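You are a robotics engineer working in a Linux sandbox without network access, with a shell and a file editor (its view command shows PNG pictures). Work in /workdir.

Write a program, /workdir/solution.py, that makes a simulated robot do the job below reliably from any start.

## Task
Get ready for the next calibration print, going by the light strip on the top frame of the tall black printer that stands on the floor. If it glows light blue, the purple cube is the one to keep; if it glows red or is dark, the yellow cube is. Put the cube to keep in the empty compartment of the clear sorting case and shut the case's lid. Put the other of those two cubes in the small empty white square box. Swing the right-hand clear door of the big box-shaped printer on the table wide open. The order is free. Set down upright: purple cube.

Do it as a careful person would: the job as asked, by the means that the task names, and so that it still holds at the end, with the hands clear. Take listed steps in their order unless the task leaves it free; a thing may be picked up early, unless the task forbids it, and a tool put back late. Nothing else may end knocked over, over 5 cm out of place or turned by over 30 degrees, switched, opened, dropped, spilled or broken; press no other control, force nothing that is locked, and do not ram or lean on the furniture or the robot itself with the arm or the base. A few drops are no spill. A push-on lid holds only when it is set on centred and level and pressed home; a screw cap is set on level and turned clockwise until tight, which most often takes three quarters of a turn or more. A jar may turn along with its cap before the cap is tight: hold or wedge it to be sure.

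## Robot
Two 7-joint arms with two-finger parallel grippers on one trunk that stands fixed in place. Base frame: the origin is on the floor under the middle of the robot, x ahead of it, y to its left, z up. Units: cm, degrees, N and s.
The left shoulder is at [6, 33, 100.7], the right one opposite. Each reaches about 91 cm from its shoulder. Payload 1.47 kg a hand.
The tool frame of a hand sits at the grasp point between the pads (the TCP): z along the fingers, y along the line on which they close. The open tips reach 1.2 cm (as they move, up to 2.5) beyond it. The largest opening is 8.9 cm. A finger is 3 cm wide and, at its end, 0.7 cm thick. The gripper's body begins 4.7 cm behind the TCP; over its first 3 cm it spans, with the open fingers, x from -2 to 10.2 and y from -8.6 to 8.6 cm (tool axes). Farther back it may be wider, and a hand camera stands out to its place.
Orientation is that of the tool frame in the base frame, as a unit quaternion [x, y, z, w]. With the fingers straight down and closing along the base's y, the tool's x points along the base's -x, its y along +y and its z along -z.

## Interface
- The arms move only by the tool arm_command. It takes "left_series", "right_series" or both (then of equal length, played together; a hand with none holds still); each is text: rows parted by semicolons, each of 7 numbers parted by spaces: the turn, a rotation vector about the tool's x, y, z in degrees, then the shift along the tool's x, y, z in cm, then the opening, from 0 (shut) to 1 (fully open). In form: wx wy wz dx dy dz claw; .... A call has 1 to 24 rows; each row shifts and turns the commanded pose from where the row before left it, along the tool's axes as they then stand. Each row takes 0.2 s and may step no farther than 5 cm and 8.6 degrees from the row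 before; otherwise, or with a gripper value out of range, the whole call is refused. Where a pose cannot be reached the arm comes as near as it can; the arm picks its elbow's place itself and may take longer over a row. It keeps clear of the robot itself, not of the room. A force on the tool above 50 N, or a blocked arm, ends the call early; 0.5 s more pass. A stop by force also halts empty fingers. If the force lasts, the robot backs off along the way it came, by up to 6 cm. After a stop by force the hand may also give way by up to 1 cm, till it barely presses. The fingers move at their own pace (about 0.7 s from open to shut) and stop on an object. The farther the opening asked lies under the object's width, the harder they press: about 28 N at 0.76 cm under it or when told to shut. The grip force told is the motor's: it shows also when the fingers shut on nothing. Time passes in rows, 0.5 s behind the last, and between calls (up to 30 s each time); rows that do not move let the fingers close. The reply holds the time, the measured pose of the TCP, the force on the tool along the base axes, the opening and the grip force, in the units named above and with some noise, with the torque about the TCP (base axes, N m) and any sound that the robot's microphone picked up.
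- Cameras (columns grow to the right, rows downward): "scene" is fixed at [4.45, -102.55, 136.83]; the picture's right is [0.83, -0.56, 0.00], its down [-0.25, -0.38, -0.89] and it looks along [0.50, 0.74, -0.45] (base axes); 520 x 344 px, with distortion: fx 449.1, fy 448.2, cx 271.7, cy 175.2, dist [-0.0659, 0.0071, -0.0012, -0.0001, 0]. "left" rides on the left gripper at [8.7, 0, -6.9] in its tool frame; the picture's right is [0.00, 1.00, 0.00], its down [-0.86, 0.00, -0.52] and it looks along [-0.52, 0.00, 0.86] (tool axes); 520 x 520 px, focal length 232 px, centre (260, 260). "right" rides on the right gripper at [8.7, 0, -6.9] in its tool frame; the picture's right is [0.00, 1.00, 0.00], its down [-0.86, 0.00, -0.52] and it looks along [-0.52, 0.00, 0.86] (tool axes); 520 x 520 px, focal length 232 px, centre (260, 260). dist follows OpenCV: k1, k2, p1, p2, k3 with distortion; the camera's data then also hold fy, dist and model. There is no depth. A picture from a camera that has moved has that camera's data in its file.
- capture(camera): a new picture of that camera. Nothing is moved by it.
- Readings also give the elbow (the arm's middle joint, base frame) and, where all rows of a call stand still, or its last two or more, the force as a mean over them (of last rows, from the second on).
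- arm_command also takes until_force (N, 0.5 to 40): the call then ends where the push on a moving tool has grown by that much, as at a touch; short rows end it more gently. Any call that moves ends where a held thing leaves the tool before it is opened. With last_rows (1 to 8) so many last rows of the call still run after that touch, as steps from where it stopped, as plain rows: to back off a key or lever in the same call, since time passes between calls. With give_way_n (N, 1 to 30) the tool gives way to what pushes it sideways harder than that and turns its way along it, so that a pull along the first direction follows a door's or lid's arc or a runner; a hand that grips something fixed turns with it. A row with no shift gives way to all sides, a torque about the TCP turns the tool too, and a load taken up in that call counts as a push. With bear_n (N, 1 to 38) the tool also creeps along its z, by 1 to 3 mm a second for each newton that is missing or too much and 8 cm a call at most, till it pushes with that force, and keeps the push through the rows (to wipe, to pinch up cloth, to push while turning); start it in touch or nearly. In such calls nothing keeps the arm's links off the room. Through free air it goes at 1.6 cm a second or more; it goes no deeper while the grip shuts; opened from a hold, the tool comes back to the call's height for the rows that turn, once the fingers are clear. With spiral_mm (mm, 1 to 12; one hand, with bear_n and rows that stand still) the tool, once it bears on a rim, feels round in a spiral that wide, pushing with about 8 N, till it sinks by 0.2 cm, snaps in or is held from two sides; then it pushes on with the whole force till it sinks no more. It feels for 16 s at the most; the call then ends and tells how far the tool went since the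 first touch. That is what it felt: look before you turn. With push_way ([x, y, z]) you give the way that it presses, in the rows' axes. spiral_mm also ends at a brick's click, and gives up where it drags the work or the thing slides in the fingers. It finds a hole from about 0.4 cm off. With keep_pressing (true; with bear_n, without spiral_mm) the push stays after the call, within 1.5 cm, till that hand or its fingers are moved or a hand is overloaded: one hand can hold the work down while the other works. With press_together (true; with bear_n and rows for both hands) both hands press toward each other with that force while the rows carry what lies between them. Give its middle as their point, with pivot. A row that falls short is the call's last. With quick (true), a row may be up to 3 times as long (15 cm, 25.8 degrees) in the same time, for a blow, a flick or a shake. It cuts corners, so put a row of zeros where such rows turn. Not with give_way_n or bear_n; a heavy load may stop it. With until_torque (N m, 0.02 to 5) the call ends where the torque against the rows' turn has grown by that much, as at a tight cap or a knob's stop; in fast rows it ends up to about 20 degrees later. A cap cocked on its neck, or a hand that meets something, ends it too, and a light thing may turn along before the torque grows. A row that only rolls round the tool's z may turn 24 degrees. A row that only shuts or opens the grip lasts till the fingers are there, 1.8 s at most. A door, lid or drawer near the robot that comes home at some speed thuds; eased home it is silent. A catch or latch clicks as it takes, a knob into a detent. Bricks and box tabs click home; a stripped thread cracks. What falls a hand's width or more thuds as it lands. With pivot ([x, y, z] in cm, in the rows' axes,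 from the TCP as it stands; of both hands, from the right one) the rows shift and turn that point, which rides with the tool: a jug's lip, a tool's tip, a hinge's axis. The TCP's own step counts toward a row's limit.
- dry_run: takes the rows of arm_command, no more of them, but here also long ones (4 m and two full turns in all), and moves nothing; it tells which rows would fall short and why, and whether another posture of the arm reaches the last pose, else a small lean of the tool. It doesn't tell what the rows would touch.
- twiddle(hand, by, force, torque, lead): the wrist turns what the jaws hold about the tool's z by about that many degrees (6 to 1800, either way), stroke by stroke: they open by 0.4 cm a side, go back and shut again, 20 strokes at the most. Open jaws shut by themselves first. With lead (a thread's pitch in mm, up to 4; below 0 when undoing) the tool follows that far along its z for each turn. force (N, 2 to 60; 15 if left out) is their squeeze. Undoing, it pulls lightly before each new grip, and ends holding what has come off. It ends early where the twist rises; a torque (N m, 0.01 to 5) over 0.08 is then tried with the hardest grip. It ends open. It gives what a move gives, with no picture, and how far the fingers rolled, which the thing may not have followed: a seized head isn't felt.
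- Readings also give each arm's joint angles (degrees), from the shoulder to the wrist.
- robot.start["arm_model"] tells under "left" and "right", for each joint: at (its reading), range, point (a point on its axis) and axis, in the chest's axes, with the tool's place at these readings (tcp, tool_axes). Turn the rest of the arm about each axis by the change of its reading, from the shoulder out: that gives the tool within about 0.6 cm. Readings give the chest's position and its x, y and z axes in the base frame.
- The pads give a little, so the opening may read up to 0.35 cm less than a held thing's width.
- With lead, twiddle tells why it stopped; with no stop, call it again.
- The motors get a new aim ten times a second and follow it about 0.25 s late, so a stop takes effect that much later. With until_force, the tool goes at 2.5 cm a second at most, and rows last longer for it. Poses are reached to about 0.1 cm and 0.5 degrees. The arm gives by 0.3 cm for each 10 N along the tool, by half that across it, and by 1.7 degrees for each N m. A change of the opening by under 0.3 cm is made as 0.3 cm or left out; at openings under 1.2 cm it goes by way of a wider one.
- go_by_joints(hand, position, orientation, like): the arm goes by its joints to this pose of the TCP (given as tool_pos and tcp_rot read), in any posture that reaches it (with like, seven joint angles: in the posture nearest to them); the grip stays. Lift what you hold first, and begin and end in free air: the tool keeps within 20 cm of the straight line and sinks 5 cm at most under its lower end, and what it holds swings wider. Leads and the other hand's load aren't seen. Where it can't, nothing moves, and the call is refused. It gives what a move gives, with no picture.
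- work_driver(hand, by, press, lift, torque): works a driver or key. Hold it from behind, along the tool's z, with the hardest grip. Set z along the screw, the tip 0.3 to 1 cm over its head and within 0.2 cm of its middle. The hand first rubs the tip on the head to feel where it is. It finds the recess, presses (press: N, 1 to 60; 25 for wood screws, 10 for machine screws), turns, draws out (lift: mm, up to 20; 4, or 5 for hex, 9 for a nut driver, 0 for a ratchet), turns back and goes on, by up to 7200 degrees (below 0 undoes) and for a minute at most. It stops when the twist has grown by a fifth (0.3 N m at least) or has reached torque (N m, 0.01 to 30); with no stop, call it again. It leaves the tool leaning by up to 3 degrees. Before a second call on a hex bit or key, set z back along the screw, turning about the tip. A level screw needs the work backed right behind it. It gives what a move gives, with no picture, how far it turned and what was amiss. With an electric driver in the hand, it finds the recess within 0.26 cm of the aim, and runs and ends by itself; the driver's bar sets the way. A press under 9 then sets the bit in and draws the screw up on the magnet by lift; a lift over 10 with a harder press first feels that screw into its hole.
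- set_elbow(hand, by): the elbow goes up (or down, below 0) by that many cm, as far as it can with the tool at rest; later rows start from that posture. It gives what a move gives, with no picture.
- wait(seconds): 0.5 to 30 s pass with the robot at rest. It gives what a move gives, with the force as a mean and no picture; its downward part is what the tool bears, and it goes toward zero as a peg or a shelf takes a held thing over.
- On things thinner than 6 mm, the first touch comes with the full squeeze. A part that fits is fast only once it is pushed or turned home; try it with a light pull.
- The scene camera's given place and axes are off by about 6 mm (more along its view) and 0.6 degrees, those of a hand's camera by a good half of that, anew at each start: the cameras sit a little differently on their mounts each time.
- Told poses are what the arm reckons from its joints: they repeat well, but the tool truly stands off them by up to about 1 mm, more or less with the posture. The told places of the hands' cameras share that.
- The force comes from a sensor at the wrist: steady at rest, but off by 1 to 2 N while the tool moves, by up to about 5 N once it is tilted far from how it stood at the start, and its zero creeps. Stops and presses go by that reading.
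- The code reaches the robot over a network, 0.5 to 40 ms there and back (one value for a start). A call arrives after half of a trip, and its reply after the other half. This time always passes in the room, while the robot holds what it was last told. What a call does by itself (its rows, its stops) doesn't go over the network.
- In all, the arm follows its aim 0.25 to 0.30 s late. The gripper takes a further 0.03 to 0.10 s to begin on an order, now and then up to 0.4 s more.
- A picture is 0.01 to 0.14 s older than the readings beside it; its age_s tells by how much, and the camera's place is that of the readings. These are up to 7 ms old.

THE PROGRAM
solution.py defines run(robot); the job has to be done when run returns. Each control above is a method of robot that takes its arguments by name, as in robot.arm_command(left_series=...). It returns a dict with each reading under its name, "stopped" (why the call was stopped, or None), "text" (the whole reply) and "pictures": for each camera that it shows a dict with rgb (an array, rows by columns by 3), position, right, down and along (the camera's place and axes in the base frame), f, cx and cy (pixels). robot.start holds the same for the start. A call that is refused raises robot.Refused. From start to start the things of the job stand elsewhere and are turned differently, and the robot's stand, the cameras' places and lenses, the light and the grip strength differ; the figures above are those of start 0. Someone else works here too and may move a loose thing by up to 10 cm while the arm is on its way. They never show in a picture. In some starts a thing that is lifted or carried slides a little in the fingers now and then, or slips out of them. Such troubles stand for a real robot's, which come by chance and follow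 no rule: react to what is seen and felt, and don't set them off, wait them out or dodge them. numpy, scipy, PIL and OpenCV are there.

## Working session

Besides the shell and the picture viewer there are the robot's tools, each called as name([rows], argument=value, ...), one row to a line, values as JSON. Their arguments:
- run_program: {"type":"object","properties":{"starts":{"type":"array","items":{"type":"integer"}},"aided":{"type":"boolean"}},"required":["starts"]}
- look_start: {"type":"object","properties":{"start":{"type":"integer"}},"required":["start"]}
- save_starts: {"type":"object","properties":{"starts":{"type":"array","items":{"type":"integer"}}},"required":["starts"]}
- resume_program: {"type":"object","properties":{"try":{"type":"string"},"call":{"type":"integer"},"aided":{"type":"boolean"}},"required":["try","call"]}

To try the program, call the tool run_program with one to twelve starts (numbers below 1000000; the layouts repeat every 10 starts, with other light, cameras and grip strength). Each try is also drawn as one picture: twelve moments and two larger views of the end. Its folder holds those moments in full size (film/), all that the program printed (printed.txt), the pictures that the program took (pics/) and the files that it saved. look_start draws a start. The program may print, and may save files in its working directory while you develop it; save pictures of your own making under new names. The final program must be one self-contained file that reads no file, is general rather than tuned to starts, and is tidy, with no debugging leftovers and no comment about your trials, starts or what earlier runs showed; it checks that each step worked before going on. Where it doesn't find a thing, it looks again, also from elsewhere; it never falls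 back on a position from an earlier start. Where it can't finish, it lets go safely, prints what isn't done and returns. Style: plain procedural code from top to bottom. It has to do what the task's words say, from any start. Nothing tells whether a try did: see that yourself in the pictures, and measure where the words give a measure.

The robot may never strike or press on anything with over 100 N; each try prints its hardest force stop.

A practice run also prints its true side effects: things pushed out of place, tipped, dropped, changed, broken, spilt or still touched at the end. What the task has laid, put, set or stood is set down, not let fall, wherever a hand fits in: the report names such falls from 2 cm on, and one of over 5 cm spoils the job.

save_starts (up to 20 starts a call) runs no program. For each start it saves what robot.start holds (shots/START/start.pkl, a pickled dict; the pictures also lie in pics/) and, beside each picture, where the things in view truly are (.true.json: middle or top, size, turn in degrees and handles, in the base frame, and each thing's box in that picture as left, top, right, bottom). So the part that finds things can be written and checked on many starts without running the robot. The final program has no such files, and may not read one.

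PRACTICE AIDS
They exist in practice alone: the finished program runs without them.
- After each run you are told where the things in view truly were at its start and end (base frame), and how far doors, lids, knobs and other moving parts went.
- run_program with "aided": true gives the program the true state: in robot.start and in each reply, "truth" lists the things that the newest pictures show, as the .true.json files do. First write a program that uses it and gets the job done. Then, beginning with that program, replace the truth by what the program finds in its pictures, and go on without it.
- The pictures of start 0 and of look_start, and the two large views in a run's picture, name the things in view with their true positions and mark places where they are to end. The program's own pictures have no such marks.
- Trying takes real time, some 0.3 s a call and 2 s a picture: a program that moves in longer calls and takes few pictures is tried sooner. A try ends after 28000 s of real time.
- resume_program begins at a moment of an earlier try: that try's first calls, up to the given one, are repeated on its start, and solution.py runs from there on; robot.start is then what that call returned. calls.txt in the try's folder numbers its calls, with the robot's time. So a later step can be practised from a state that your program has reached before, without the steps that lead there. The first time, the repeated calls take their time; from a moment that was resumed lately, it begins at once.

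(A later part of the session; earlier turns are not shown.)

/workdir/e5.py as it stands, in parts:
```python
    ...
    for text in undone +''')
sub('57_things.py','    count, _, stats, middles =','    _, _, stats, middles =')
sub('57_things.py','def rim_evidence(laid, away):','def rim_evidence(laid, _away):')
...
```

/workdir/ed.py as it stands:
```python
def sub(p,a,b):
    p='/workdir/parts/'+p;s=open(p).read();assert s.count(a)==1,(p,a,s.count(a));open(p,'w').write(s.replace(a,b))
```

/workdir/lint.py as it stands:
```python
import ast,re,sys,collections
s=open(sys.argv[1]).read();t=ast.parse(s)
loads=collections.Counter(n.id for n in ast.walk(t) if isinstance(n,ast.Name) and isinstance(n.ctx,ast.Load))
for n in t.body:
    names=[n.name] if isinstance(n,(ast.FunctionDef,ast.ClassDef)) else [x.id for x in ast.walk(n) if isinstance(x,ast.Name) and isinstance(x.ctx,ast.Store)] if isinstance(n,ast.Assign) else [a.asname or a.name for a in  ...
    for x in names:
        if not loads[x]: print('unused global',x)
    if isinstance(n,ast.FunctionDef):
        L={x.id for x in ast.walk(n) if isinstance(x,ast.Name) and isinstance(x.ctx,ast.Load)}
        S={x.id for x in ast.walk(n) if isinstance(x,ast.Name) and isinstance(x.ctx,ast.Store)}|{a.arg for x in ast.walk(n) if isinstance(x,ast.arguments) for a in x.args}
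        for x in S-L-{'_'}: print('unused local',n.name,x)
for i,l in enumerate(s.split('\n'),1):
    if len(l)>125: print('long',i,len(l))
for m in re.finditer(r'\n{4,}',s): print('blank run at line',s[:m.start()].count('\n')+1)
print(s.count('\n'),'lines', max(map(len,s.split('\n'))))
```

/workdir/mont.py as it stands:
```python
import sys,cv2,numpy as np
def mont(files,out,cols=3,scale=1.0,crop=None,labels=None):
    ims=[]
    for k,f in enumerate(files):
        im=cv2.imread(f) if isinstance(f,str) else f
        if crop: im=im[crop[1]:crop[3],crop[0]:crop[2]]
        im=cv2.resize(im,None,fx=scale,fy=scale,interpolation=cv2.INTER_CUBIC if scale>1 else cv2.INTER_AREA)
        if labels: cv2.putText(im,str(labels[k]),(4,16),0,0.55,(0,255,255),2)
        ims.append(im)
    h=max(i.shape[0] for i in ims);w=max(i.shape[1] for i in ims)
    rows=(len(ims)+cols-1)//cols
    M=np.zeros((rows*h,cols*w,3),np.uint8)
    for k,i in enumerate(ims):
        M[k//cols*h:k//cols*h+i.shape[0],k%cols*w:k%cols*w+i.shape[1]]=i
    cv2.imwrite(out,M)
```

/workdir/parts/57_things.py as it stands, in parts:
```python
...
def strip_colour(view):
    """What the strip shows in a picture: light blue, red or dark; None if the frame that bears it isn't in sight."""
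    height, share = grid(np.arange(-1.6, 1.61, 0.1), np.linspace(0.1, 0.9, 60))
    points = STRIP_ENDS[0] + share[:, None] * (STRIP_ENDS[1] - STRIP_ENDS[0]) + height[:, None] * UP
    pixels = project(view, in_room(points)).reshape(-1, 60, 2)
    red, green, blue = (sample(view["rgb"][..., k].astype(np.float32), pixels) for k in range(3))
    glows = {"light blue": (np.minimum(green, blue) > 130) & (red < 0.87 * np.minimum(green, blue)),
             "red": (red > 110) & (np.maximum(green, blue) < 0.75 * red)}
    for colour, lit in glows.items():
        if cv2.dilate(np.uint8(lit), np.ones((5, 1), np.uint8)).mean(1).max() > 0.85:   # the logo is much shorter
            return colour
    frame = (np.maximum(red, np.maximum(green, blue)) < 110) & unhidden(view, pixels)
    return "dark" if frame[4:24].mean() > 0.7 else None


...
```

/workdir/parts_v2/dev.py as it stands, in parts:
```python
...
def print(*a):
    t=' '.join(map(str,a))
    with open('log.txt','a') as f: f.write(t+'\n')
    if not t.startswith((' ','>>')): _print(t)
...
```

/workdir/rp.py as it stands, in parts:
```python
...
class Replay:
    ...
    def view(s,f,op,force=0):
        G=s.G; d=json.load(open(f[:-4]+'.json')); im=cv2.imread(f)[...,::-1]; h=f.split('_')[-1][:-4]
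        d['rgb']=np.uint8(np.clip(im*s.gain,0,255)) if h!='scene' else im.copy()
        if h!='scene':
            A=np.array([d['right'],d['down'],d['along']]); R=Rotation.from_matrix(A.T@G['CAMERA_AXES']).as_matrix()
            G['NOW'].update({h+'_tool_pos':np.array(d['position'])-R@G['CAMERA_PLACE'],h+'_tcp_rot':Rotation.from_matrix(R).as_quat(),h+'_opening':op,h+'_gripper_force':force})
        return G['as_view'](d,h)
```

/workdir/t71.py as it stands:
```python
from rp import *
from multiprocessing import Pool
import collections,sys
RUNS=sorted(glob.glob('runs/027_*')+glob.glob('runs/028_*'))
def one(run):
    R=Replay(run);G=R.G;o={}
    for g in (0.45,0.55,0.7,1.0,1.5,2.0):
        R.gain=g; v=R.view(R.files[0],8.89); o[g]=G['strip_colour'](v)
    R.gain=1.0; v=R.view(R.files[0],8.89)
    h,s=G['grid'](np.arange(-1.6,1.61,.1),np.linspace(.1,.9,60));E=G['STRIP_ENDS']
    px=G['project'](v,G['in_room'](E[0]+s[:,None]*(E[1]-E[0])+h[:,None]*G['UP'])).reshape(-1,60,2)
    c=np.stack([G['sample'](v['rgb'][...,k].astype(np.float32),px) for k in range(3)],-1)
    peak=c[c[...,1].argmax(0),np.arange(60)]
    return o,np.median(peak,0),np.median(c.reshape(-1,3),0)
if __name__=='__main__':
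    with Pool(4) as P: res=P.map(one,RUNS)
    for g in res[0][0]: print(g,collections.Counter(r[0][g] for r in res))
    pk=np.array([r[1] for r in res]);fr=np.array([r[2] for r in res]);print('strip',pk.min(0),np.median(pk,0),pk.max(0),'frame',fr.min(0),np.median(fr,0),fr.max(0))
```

```bash
cd /workdir && python - <<'E'
from ed import sub
sub('57_things.py','''    glows = {"light blue": (np.minimum(green, blue) > 130) & (red < 0.87 * np.minimum(green, blue)),
             "red": (red > 110) & (np.maximum(green, blue) < 0.75 * red)}
''','''    bright = np.clip(2.6 * np.median(green), 80, 130)   # well over the black frame, however the picture is exposed
    glows = {"light blue": (np.minimum(green, blue) > bright) & (red < 0.87 * np.minimum(green, blue)),
             "red": (red > 0.85 * bright) & (np.maximum(green, blue) < 0.75 * red)}
''')
E
cat parts/[1-9]*.py > cand.py; python lint.py cand.py; OMP_NUM_THREADS=1 python t71.py
cat > t72.py <<'E'
# repaint the strip red / dark in real pictures and read it
from rp import *
from multiprocessing import Pool
import collections
RUNS=sorted(glob.glob('runs/027_*')+glob.glob('runs/028_*'))
def one(run):
    R=Replay(run);G=R.G;o={}
    for name,col in (('red',(255,50,40)),('dark',(40,42,46)),('grey',(95,98,102))):
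        v=R.view(R.files[0],8.89);im=v['rgb'].astype(float)
        m=np.uint8((im[...,1]>150)&(im[...,2]>150)&(im[...,0]<0.95*im[...,1]))
        E=G['STRIP_ENDS'];px=G['project'](v,G['in_room'](np.array([E[0]+s*(E[1]-E[0])+h*G['UP'] for s in(-.2,1.2) for h in(-1.2,1.2)])))
        z=np.zeros_like(m);cv2.fillConvexPoly(z,cv2.convexHull(np.int32(px)),1)
        m=cv2.dilate(m&z,np.ones((5,5),np.uint8))>0; im[m]=col; v['rgb']=np.uint8(im); o[name]=G['strip_colour'](v)
    return o
if __name__=='__main__':
    with Pool(4) as P: res=P.map(one,RUNS)
    for g in res[0]: print(g,collections.Counter(r[g] for r in res))
E
OMP_NUM_THREADS=1 python t72.py; cp cand.py solution.py; cp cand.py final_v4.py
```

```text
unused local rim_evidence _away
unused global run
1874 lines 125
0.45 Counter({'light blue': 20})
0.55 Counter({'light blue': 20})
0.7 Counter({'light blue': 20})
1.0 Counter({'light blue': 20})
1.5 Counter({'light blue': 20})
2.0 Counter({'light blue': 20})
strip [124.42 226.45 225.64] [146.43 255.   255.  ] [221.53 255.   255.  ] frame [22.69 33.72 40.01] [28.55 42.79 57.  ] [ 67.07  94.03 111.31]
red Counter({'red': 20})
dark Counter({'dark': 20})
grey Counter({'dark': 20})
```

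run_program(starts=[4720,4721,4722,4723,4724,4725,4726,4727,4728,4729])

```text
start 4720: the program ran to its end; ended at 240 s after 124 calls; force stops 0; side effects: none; picture: runs/035_start4720/film.png
truly, at the start (base frame, cm): test cube middle [63.4, -29.2, 73.1], turned -94.0 degrees; sorting case compartment top [67.5, -50.8, 72.3], turned -114.0 degrees; sorting case lid middle [75.4, -51.6, 81.0], turned to 100.0 degrees (shut 0.0, open 170.0); test cube middle [67.0, -32.4, 73.0], turned -3.0 degrees; mould box middle [86.3, -32.1, 73.8], turned -116.0 degrees; cube printer right door middle [54.1, -1.0, 103.7], turned to 0.0 degrees (shut 0.0, open 120.0); delta printer plug middle [49.0, -66.6, 115.9], turned -150.0 degrees; hanging socket bar middle [50.5, -69.0, 124.5], turned -150.0 degrees; cube printer left door middle [54.1, 27.7, 103.7], turned to 0.0 degrees (shut 0.0, open 120.0)
truly, at the end (base frame, cm): test cube middle [64.3, -49.4, 73.3], turned -115.0 degrees; sorting case compartment top [67.4, -50.7, 72.3], turned -115.0 degrees; sorting case lid middle [68.2, -48.3, 74.5], turned to 0.9 degrees (shut 0.0, open 170.0); test cube middle [86.3, -32.2, 73.4], turned -15.0 degrees; mould box middle [86.3, -32.1, 73.8], turned -116.0 degrees; cube printer right door middle [38.9, -23.5, 103.7], turned to 116.4 degrees (shut 0.0, open 120.0); cube printer left door middle [54.1, 27.7, 103.7], turned to 0.0 degrees (shut 0.0, open 120.0); delta printer plug middle [49.0, -66.6, 115.9], turned -150.0 degrees; hanging socket bar middle [50.5, -69.0, 124.5], turned -150.0 degrees
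truly, parts that move: sorting case lid turns from 0 (shut) to 170 (open) degrees: 100 at the start, 0.7 to 100 on the way, 0.9 at the end; cube printer right door turns from 0 (shut) to 120 (open) degrees: 0 at the start, 0 to 116.4 on the way, 116.4 at the end; cube printer left door turns from 0 (shut) to 120 (open) degrees: 0 at the start, 0 to 0 on the way, 0 at the end; cube printer bed slides from -40 (shut) to 340 (open) mm: 0.1 at the start, 0.1 to 0.1 on the way, 0.1 at the end
The light strip is light blue, so the purple cube is the one to keep.
The job is done.

start 4721: the program ran to its end; ended at 264 s after 139 calls; force stops 0; side effects: none; picture: runs/035_start4721/film.png
truly, at the start (base frame, cm): test cube middle [76.2, -31.6, 73.1], turned -34.0 degrees; sorting case compartment top [72.5, -50.8, 72.3], turned -114.0 degrees; sorting case lid middle [80.4, -51.6, 81.0], turned to 100.0 degrees (shut 0.0, open 170.0); test cube middle [67.7, -25.4, 73.0], turned 6.0 degrees; mould box middle [87.8, -25.6, 73.8], turned 157.0 degrees; cube printer right door middle [59.1, -1.0, 103.7], turned to 0.0 degrees (shut 0.0, open 120.0); cube printer left door middle [59.1, 27.7, 103.7], turned to 0.0 degrees (shut 0.0, open 120.0)
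truly, at the end (base frame, cm): test cube middle [69.6, -49.2, 73.3], turned -24.0 degrees; sorting case compartment top [72.4, -50.8, 72.3], turned -114.0 degrees; sorting case lid middle [73.2, -48.4, 74.5], turned to 0.9 degrees (shut 0.0, open 170.0); test cube middle [88.1, -25.1, 73.4], turned -45.0 degrees; mould box middle [87.8, -25.6, 73.8], turned 157.0 degrees; cube printer right door middle [43.8, -23.1, 103.7], turned to 115.1 degrees (shut 0.0, open 120.0); cube printer left door middle [59.1, 27.7, 103.7], turned to 0.0 degrees (shut 0.0, open 120.0); delta printer plug middle [54.0, -66.6, 115.9], turned -150.0 degrees; hanging socket bar middle [55.5, -69.0, 124.5], turned -150.0 degrees
truly, parts that move: sorting case lid turns from 0 (shut) to 170 (open) degrees: 100 at the start, 0.7 to 100 on the way, 0.9 at the end; cube printer right door turns from 0 (shut) to 120 (open) degrees: 0 at the start, 0 to 115.1 on the way, 115.1 at the end; cube printer left door turns from 0 (shut) to 120 (open) degrees: 0 at the start, 0 to 0 on the way, 0 at the end; cube printer print head slides from 0 (shut) to 360 (open) mm: -0 at the start, -0 to -0 on the way, -0 at the end; cube printer bed slides from -40 (shut) to 340 (open) mm: 0.1 at the start, 0.1 to 0.1 on the way, 0.1 at the end
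The light strip is light blue, so the purple cube is the one to keep.
The job is done.

start 4722: the program ran to its end; ended at 300 s after 170 calls; force stops 0; side effects: none; picture: runs/035_start4722/film.png
truly, at the start (base frame, cm): test cube middle [58.6, 52.7, 73.1], turned 7.0 degrees; sorting case compartment top [73.0, 43.7, 72.3], turned -69.0 degrees; sorting case lid middle [79.2, 48.7, 81.0], turned to 100.0 degrees (shut 0.0, open 170.0); test cube middle [53.6, 62.7, 73.0], turned -168.0 degrees; mould box middle [69.1, 72.3, 73.8], turned 166.0 degrees; cube printer right door middle [28.3, 69.4, 103.7], turned to 0.0 degrees (shut 0.0, open 120.0); delta printer plug middle [71.1, 19.5, 115.9], turned -105.0 degrees
truly, at the end (base frame, cm): test cube middle [69.9, 42.5, 73.3], turned -69.0 degrees; sorting case compartment top [72.9, 43.7, 72.3], turned -69.0 degrees; sorting case lid middle [71.8, 45.9, 74.5], turned to 0.9 degrees (shut 0.0, open 170.0); test cube middle [69.1, 72.4, 73.4], turned -180.0 degrees; mould box middle [69.1, 72.3, 73.8], turned 166.0 degrees; cube printer right door middle [33.6, 42.7, 103.7], turned to 116.9 degrees (shut 0.0, open 120.0); cube printer left door middle [8.0, 89.7, 103.7], turned to 0.0 degrees (shut 0.0, open 120.0); printer manual middle [74.3, -41.7, 95.3], turned -33.0 degrees
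truly, parts that move: sorting case lid turns from 0 (shut) to 170 (open) degrees: 100 at the start, 0.6 to 100 on the way, 0.9 at the end; cube printer right door turns from 0 (shut) to 120 (open) degrees: 0 at the start, 0 to 116.9 on the way, 116.9 at the end; cube printer left door turns from 0 (shut) to 120 (open) degrees: 0 at the start, 0 to 0 on the way, 0 at the end; delta printer left carriage slides from -110 (shut) to 320 (open) mm: -0 at the start, -0 to -0 on the way, -0 at the end; delta printer left yoke turns from -60 (shut) to 60 (open) degrees: -0 at the start, -0 to -0 on the way, -0 at the end; cube printer bed slides from -40 (shut) to 340 (open) mm: 0.1 at the start, 0.1 to 0.1 on the way, 0.1 at the end
The light strip is light blue, so the purple cube is the one to keep.
The job is done.

start 4723: the program ran to its end; ended at 278 s after 155 calls; force stops 0; side effects: none; picture: runs/035_start4723/film.png
truly, at the start (base frame, cm): test cube middle [68.0, -37.9, 73.1], turned 52.0 degrees; sorting case compartment top [57.5, -55.8, 72.3], turned -114.0 degrees; sorting case lid middle [65.4, -56.6, 81.0], turned to 100.0 degrees (shut 0.0, open 170.0); test cube middle [68.9, -31.7, 73.0], turned -29.0 degrees; mould box middle [77.2, -37.2, 73.8], turned 20.0 degrees; cube printer right door middle [44.1, -5.9, 103.7], turned to 0.0 degrees (shut 0.0, open 120.0); delta printer plug middle [39.0, -71.6, 115.9], turned -150.0 degrees; hanging socket bar middle [40.5, -74.0, 124.5], turned -150.0 degrees; cube printer left door middle [44.1, 22.7, 103.7], turned to 0.0 degrees (shut 0.0, open 120.0)
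truly, at the end (base frame, cm): test cube middle [54.4, -54.4, 73.3], turned 66.0 degrees; sorting case compartment top [57.4, -55.7, 72.3], turned -114.0 degrees; sorting case lid middle [58.2, -53.4, 74.5], turned to 0.9 degrees (shut 0.0, open 170.0); test cube middle [77.1, -37.2, 73.4], turned -15.0 degrees; mould box middle [77.2, -37.2, 73.8], turned 20.0 degrees; cube printer right door middle [28.9, -28.4, 103.7], turned to 116.0 degrees (shut 0.0, open 120.0); delta printer plug middle [39.0, -71.6, 115.9], turned -150.0 degrees; hanging socket bar middle [40.5, -74.0, 124.5], turned -150.0 degrees; cube printer left door middle [44.1, 22.7, 103.7], turned to 0.0 degrees (shut 0.0, open 120.0)
truly, parts that move: sorting case lid turns from 0 (shut) to 170 (open) degrees: 100 at the start, 0.6 to 100.1 on the way, 0.9 at the end; cube printer right door turns from 0 (shut) to 120 (open) degrees: 0 at the start, 0 to 116 on the way, 116 at the end; cube printer left door turns from 0 (shut) to 120 (open) degrees: 0 at the start, 0 to 0 on the way, 0 at the end; cube printer bed slides from -40 (shut) to 340 (open) mm: 0.1 at the start, 0.1 to 0.1 on the way, 0.1 at the end
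The light strip is light blue, so the purple cube is the one to keep.
The job is done.

start 4724: the program ran to its end; ended at 252 s after 132 calls; force stops 0; side effects: none; picture: runs/035_start4724/film.png
truly, at the start (base frame, cm): test cube middle [63.3, -27.1, 73.1], turned -122.0 degrees; sorting case compartment top [67.5, -45.8, 72.3], turned -114.0 degrees; sorting case lid middle [75.4, -46.6, 81.0], turned to 100.0 degrees (shut 0.0, open 170.0); test cube middle [68.2, -19.7, 73.0], turned -150.0 degrees; mould box middle [85.9, -23.0, 73.8], turned 87.0 degrees; cube printer right door middle [54.1, 4.0, 103.7], turned to 0.0 degrees (shut 0.0, open 120.0); delta printer plug middle [49.0, -61.6, 115.9], turned -150.0 degrees; hanging socket bar middle [50.5, -64.0, 124.5], turned -150.0 degrees
truly, at the end (base frame, cm): test cube middle [64.6, -44.5, 73.3], turned -114.0 degrees; sorting case compartment top [67.5, -45.8, 72.3], turned -114.0 degrees; sorting case lid middle [68.3, -43.4, 74.5], turned to 0.9 degrees (shut 0.0, open 170.0); test cube middle [85.9, -23.1, 73.4], turned 105.0 degrees; mould box middle [85.9, -23.0, 73.8], turned 87.0 degrees; cube printer right door middle [38.9, -18.3, 103.7], turned to 115.6 degrees (shut 0.0, open 120.0); hanging socket bar middle [50.5, -64.0, 124.5], turned -150.0 degrees; cube printer left door middle [54.1, 32.7, 103.7], turned to 0.0 degrees (shut 0.0, open 120.0); delta printer plug middle [49.0, -61.6, 115.9], turned -150.0 degrees
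truly, parts that move: sorting case lid turns from 0 (shut) to 170 (open) degrees: 100 at the start, 0.7 to 100 on the way, 0.9 at the end; cube printer right door turns from 0 (shut) to 120 (open) degrees: 0 at the start, 0 to 115.6 on the way, 115.6 at the end; cube printer left door turns from 0 (shut) to 120 (open) degrees: 0 at the start, 0 to 0 on the way, 0 at the end; cube printer bed slides from -40 (shut) to 340 (open) mm: 0.1 at the start, 0.1 to 0.1 on the way, 0.1 at the end
The light strip is light blue, so the purple cube is the one to keep.
The job is done.

start 4725: the program ran to its end; ended at 254 s after 137 calls; force stops 0; side effects: none; picture: runs/035_start4725/film.png
truly, at the start (base frame, cm): test cube middle [79.2, -22.2, 73.1], turned -26.0 degrees; sorting case compartment top [72.5, -50.8, 72.3], turned -114.0 degrees; sorting case lid middle [80.4, -51.6, 81.0], turned to 100.0 degrees (shut 0.0, open 170.0); test cube middle [84.6, -23.8, 73.0], turned 124.0 degrees; mould box middle [91.9, -34.5, 73.8], turned -98.0 degrees; cube printer right door middle [59.1, -1.0, 103.7], turned to 0.0 degrees (shut 0.0, open 120.0); cube printer left door middle [59.1, 27.7, 103.7], turned to 0.0 degrees (shut 0.0, open 120.0)
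truly, at the end (base frame, cm): sorting case compartment top [72.3, -50.8, 72.3], turned -114.0 degrees; sorting case lid middle [73.1, -48.4, 74.5], turned to 0.9 degrees (shut 0.0, open 170.0); test cube middle [91.7, -34.6, 73.4], turned 90.0 degrees; mould box middle [91.9, -34.5, 73.8], turned -98.0 degrees; cube printer right door middle [43.7, -22.8, 103.7], turned to 113.7 degrees (shut 0.0, open 120.0); cube printer left door middle [59.1, 27.7, 103.7], turned to 0.0 degrees (shut 0.0, open 120.0); delta printer plug middle [54.0, -66.6, 115.9], turned -150.0 degrees; hanging socket bar middle [55.5, -69.0, 124.5], turned -150.0 degrees
truly, parts that move: sorting case lid turns from 0 (shut) to 170 (open) degrees: 100 at the start, 0.6 to 100 on the way, 0.9 at the end; cube printer right door turns from 0 (shut) to 120 (open) degrees: 0 at the start, 0 to 113.7 on the way, 113.7 at the end; cube printer left door turns from 0 (shut) to 120 (open) degrees: 0 at the start, 0 to 0 on the way, 0 at the end; cube printer bed slides from -40 (shut) to 340 (open) mm: 0.1 at the start, 0.1 to 0.1 on the way, 0.1 at the end
The light strip is light blue, so the purple cube is the one to keep.
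The job is done.

start 4726: the program ran to its end; ended at 326 s after 176 calls; force stops 0; side effects: none; picture: runs/035_start4726/film.png
truly, at the start (base frame, cm): test cube middle [61.3, -27.2, 73.1], turned -112.0 degrees; sorting case compartment top [67.5, -45.8, 72.3], turned -114.0 degrees; sorting case lid middle [75.4, -46.6, 81.0], turned to 100.0 degrees (shut 0.0, open 170.0); test cube middle [80.1, -27.2, 73.0], turned -18.0 degrees; mould box middle [84.1, -19.9, 73.8], turned 95.0 degrees; cube printer right door middle [54.1, 4.0, 103.7], turned to 0.0 degrees (shut 0.0, open 120.0); delta printer plug middle [49.0, -61.6, 115.9], turned -150.0 degrees; cube printer left door middle [54.1, 32.7, 103.7], turned to 0.0 degrees (shut 0.0, open 120.0); hanging socket bar middle [50.5, -64.0, 124.5], turned -150.0 degrees
truly, at the end (base frame, cm): test cube middle [64.5, -44.4, 73.3], turned -114.0 degrees; sorting case compartment top [67.4, -45.8, 72.3], turned -114.0 degrees; sorting case lid middle [68.2, -43.4, 74.5], turned to 0.9 degrees (shut 0.0, open 170.0); test cube middle [90.8, -25.1, 73.4], turned 16.0 degrees; mould box middle [90.7, -25.0, 73.8], turned 95.0 degrees; cube printer right door middle [38.9, -18.4, 103.7], turned to 116.2 degrees (shut 0.0, open 120.0); hanging socket bar middle [50.5, -64.0, 124.5], turned -150.0 degrees; delta printer plug middle [49.0, -61.6, 115.9], turned -150.0 degrees; cube printer left door middle [54.1, 32.7, 103.7], turned to 0.0 degrees (shut 0.0, open 120.0)
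truly, parts that move: sorting case lid turns from 0 (shut) to 170 (open) degrees: 100 at the start, 0.6 to 100 on the way, 0.9 at the end; cube printer right door turns from 0 (shut) to 120 (open) degrees: 0 at the start, 0 to 116.2 on the way, 116.2 at the end; cube printer left door turns from 0 (shut) to 120 (open) degrees: 0 at the start, 0 to 0 on the way, 0 at the end; cube printer bed slides from -40 (shut) to 340 (open) mm: 0.1 at the start, 0.1 to 0.1 on the way, 0.1 at the end
The light strip is light blue, so the purple cube is the one to keep.
The job is done.

start 4727: the program ran to its end; ended at 258 s after 138 calls; force stops 0; side effects: none; picture: runs/035_start4727/film.png
truly, at the start (base frame, cm): test cube middle [71.5, -27.0, 73.1], turned -154.0 degrees; sorting case compartment top [67.5, -45.8, 72.3], turned -114.0 degrees; sorting case lid middle [75.4, -46.6, 81.0], turned to 100.0 degrees (shut 0.0, open 170.0); test cube middle [66.4, -25.5, 73.0], turned -76.0 degrees; mould box middle [86.9, -25.8, 73.8], turned 26.0 degrees; cube printer right door middle [54.1, 4.0, 103.7], turned to 0.0 degrees (shut 0.0, open 120.0); delta printer plug middle [49.0, -61.6, 115.9], turned -150.0 degrees; hanging socket bar middle [50.5, -64.0, 124.5], turned -150.0 degrees; cube printer left door middle [54.1, 32.7, 103.7], turned to 0.0 degrees (shut 0.0, open 120.0)
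truly, at the end (base frame, cm): test cube middle [64.7, -44.4, 73.4], turned 156.0 degrees; sorting case compartment top [67.5, -45.8, 72.3], turned -114.0 degrees; sorting case lid middle [68.2, -43.4, 74.5], turned to 0.9 degrees (shut 0.0, open 170.0); test cube middle [87.1, -25.9, 73.4], turned -75.0 degrees; mould box middle [86.9, -25.8, 73.8], turned 26.0 degrees; cube printer right door middle [38.9, -18.3, 103.7], turned to 115.8 degrees (shut 0.0, open 120.0); hanging socket bar middle [50.5, -64.0, 124.5], turned -150.0 degrees; delta printer plug middle [49.0, -61.6, 115.9], turned -150.0 degrees; cube printer left door middle [54.1, 32.7, 103.7], turned to 0.0 degrees (shut 0.0, open 120.0)
truly, parts that move: sorting case lid turns from 0 (shut) to 170 (open) degrees: 100 at the start, 0.6 to 100 on the way, 0.9 at the end; cube printer right door turns from 0 (shut) to 120 (open) degrees: 0 at the start, 0 to 115.8 on the way, 115.8 at the end; cube printer left door turns from 0 (shut) to 120 (open) degrees: 0 at the start, 0 to 0 on the way, 0 at the end; cube printer bed slides from -40 (shut) to 340 (open) mm: 0.1 at the start, 0.1 to 0.1 on the way, 0.1 at the end
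The light strip is light blue, so the purple cube is the one to keep.
The job is done.

start 4728: the program ran to its end; ended at 271 s after 145 calls; force stops 0; side effects: none; picture: runs/035_start4728/film.png
truly, at the start (base frame, cm): test cube middle [69.2, -26.9, 73.1], turned 76.0 degrees; sorting case compartment top [67.5, -45.8, 72.3], turned -114.0 degrees; sorting case lid middle [75.4, -46.6, 81.0], turned to 100.0 degrees (shut 0.0, open 170.0); test cube middle [64.4, -26.2, 73.0], turned 58.0 degrees; mould box middle [87.7, -22.7, 73.8], turned 115.0 degrees; cube printer right door middle [54.1, 4.0, 103.7], turned to 0.0 degrees (shut 0.0, open 120.0); delta printer plug middle [49.0, -61.6, 115.9], turned -150.0 degrees; hanging socket bar middle [50.5, -64.0, 124.5], turned -150.0 degrees; cube printer left door middle [54.1, 32.7, 103.7], turned to 0.0 degrees (shut 0.0, open 120.0)
truly, at the end (base frame, cm): test cube middle [64.3, -44.5, 73.3], turned 66.0 degrees; sorting case compartment top [67.4, -45.7, 72.3], turned -114.0 degrees; sorting case lid middle [68.1, -43.3, 74.5], turned to 0.9 degrees (shut 0.0, open 170.0); test cube middle [87.8, -22.6, 73.4], turned 15.0 degrees; mould box middle [87.7, -22.7, 73.8], turned 115.0 degrees; cube printer right door middle [38.8, -18.2, 103.7], turned to 115.2 degrees (shut 0.0, open 120.0); hanging socket bar middle [50.5, -64.0, 124.5], turned -150.0 degrees; cube printer left door middle [54.1, 32.7, 103.7], turned to 0.0 degrees (shut 0.0, open 120.0); delta printer plug middle [49.0, -61.6, 115.9], turned -150.0 degrees
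truly, parts that move: sorting case lid turns from 0 (shut) to 170 (open) degrees: 100 at the start, 0.6 to 100.1 on the way, 0.9 at the end; cube printer right door turns from 0 (shut) to 120 (open) degrees: 0 at the start, 0 to 115.2 on the way, 115.2 at the end; cube printer left door turns from 0 (shut) to 120 (open) degrees: 0 at the start, 0 to 0 on the way, 0 at the end; cube printer bed slides from -40 (shut) to 340 (open) mm: 0.1 at the start, 0.1 to 0.1 on the way, 0.1 at the end
The light strip is light blue, so the purple cube is the one to keep.
The job is done.

start 4729: the program ran to its end; ended at 247 s after 126 calls; force stops 0; side effects: none; picture: runs/035_start4729/film.png
truly, at the start (base frame, cm): test cube middle [61.2, -32.1, 73.1], turned 33.0 degrees; sorting case compartment top [67.5, -50.8, 72.3], turned -114.0 degrees; sorting case lid middle [75.4, -51.6, 81.0], turned to 100.0 degrees (shut 0.0, open 170.0); test cube middle [68.9, -24.2, 73.0], turned -33.0 degrees; mould box middle [83.8, -30.1, 73.8], turned 177.0 degrees; cube printer right door middle [54.1, -1.0, 103.7], turned to 0.0 degrees (shut 0.0, open 120.0); cube printer left door middle [54.1, 27.7, 103.7], turned to 0.0 degrees (shut 0.0, open 120.0)
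truly, at the end (base frame, cm): test cube middle [64.2, -49.0, 73.3], turned 66.0 degrees; sorting case compartment top [67.2, -50.7, 72.3], turned -115.0 degrees; sorting case lid middle [68.0, -48.3, 74.5], turned to 0.8 degrees (shut 0.0, open 170.0); test cube middle [83.9, -30.1, 73.4], turned -75.0 degrees; mould box middle [83.8, -30.1, 73.8], turned 177.0 degrees; cube printer right door middle [38.9, -23.5, 103.7], turned to 116.4 degrees (shut 0.0, open 120.0); cube printer left door middle [54.1, 27.7, 103.7], turned to 0.0 degrees (shut 0.0, open 120.0); delta printer plug middle [49.0, -66.6, 115.9], turned -150.0 degrees; hanging socket bar middle [50.5, -69.0, 124.5], turned -150.0 degrees
truly, parts that move: sorting case lid turns from 0 (shut) to 170 (open) degrees: 100 at the start, 0.7 to 100 on the way, 0.8 at the end; cube printer right door turns from 0 (shut) to 120 (open) degrees: 0 at the start, 0 to 116.4 on the way, 116.4 at the end; cube printer left door turns from 0 (shut) to 120 (open) degrees: 0 at the start, 0 to 0 on the way, 0 at the end; cube printer bed slides from -40 (shut) to 340 (open) mm: 0.1 at the start, 0.1 to 0.1 on the way, 0.1 at the end
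The light strip is light blue, so the purple cube is the one to keep.
The job is done.
```

```bash
cd /workdir && cmp solution.py final_v4.py && python - <<'E'
from mont import mont
import glob,cv2
rows=[];labs=[]
for k in range(4720,4730):
    f=sorted(x for x in glob.glob(f'runs/035_start{k}/pics/*.png') if '/000_' not in x)
    print(k,len(f))
    if k in (4721,4722,4726,4728):
        f=f[1:17]; f=f+[f[-1]]*(16-len(f)); rows+=f; labs+=[f"{k}:{x.split('/')[-1][:3]}" for x in f]
mont(rows,'v/d.png',cols=8,scale=0.42,crop=(0,0,520,430),labels=labs)
E
```

```text
4720 11
4721 11
4722 15
4723 17
4724 11
4725 11
4726 15
4727 13
4728 13
4729 11
```

View /workdir/v/d.png

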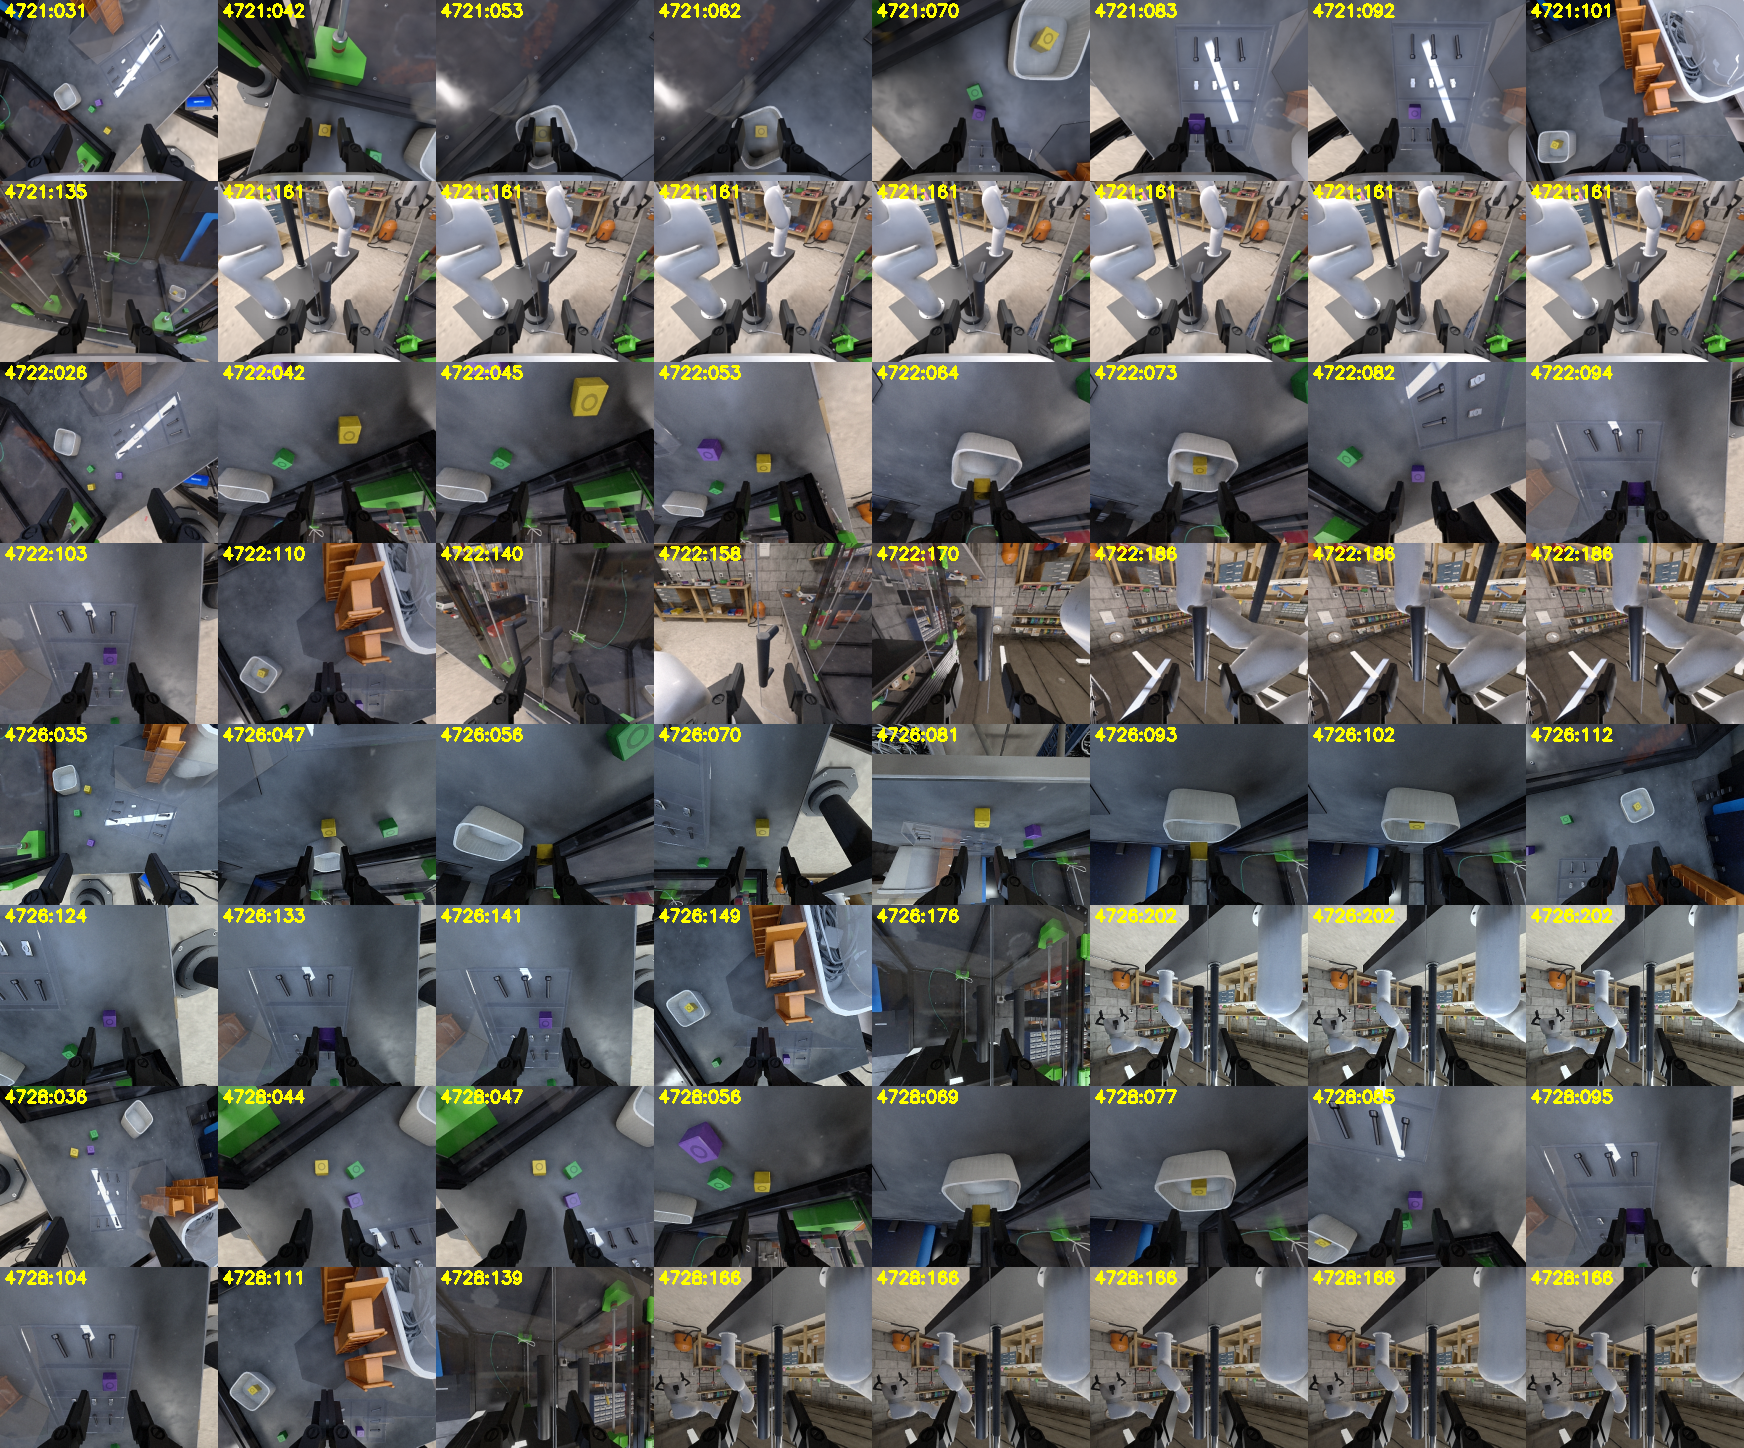

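View /workdir/runs/035_start4725/film.png

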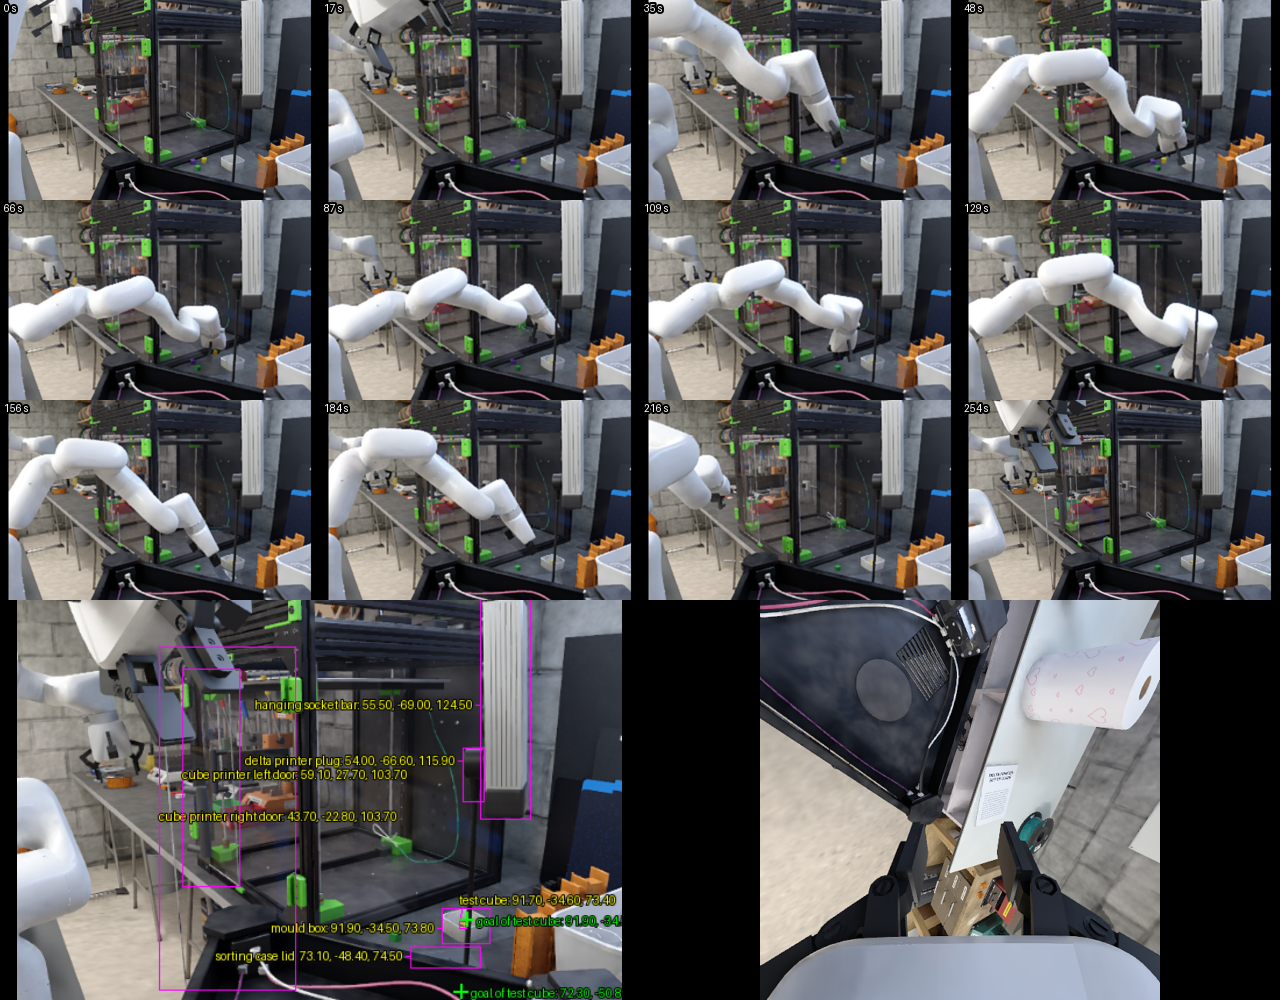

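```bash
cd /workdir && cat > t73.py <<'E'
from rp import *
from mont import mont
ims=[];labs=[]
for k in range(4720,4730):
    R=Replay(f'runs/035_start{k}',src='solution.py');G=R.G; p=G['in_room']([64.5,-49.4,73.3]); best=None
    for f in R.files:
        v=R.view(f,4.4); pos=v['tool'][0]
        if np.linalg.norm((pos-p)[:2])<4 and pos[2]<83: best=(f,G['project'](v,p))
    im=cv2.copyMakeBorder(cv2.imread(best[0]),150,150,150,150,0);x,y=(best[1]+150).astype(int)
    ims.append(cv2.resize(im[y-110:y+90,x-100:x+100],None,fx=1.3,fy=1.3,interpolation=cv2.INTER_CUBIC));labs.append(k)
mont(ims,'v/e1.png',cols=5,labels=labs)
rows=[];labs=[]
for k in (4723,4727):
    f=sorted(x for x in glob.glob(f'runs/035_start{k}/pics/*.png') if '/000_' not in x)[1:15]
    f=f+[f[-1]]*(14-len(f)); rows+=f; labs+=[f"{k}:{x.split('/')[-1][:3]}" for x in f]
mont(rows,'v/e2.png',cols=7,scale=0.357,crop=(0,0,520,430),labels=labs)
a,b=cv2.imread('v/e1.png'),cv2.imread('v/e2.png');b=cv2.resize(b,(a.shape[1],b.shape[0]));cv2.imwrite('v/e.png',np.r_[a,b])
E
python t73.py; grep -n -i "start [0-9]\|trial\|earlier run\|truth\|open(\|pickle\|dbg\|imwrite" solution.py; python lint.py solution.py; cmp solution.py final_v4.py && echo same
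```

```text
unused local rim_evidence _away
unused global run
1874 lines 125
same
```

View /workdir/v/e.png

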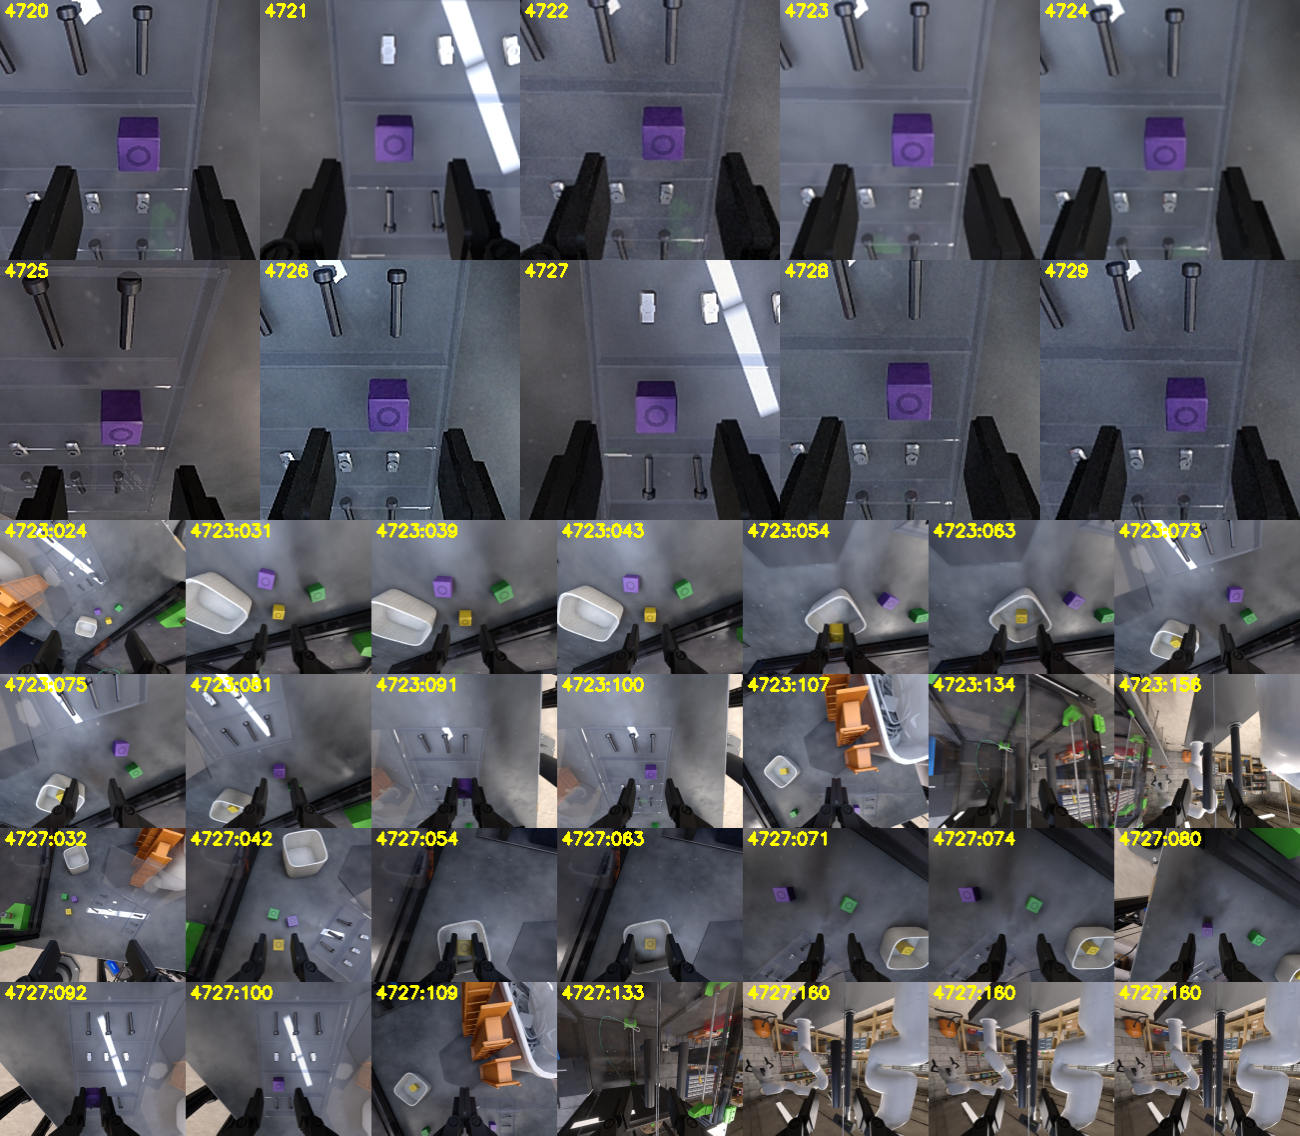

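```bash
cd /workdir && cmp solution.py final_v4.py && echo identical && wc -l solution.py && python -c "import ast;ast.parse(open('solution.py').read());print('parses')" && grep -nE "open\(|pickle|truth|imread|imwrite|np\.load|np\.save" solution.py | head
```

```text
identical
1874 solution.py
parses
```

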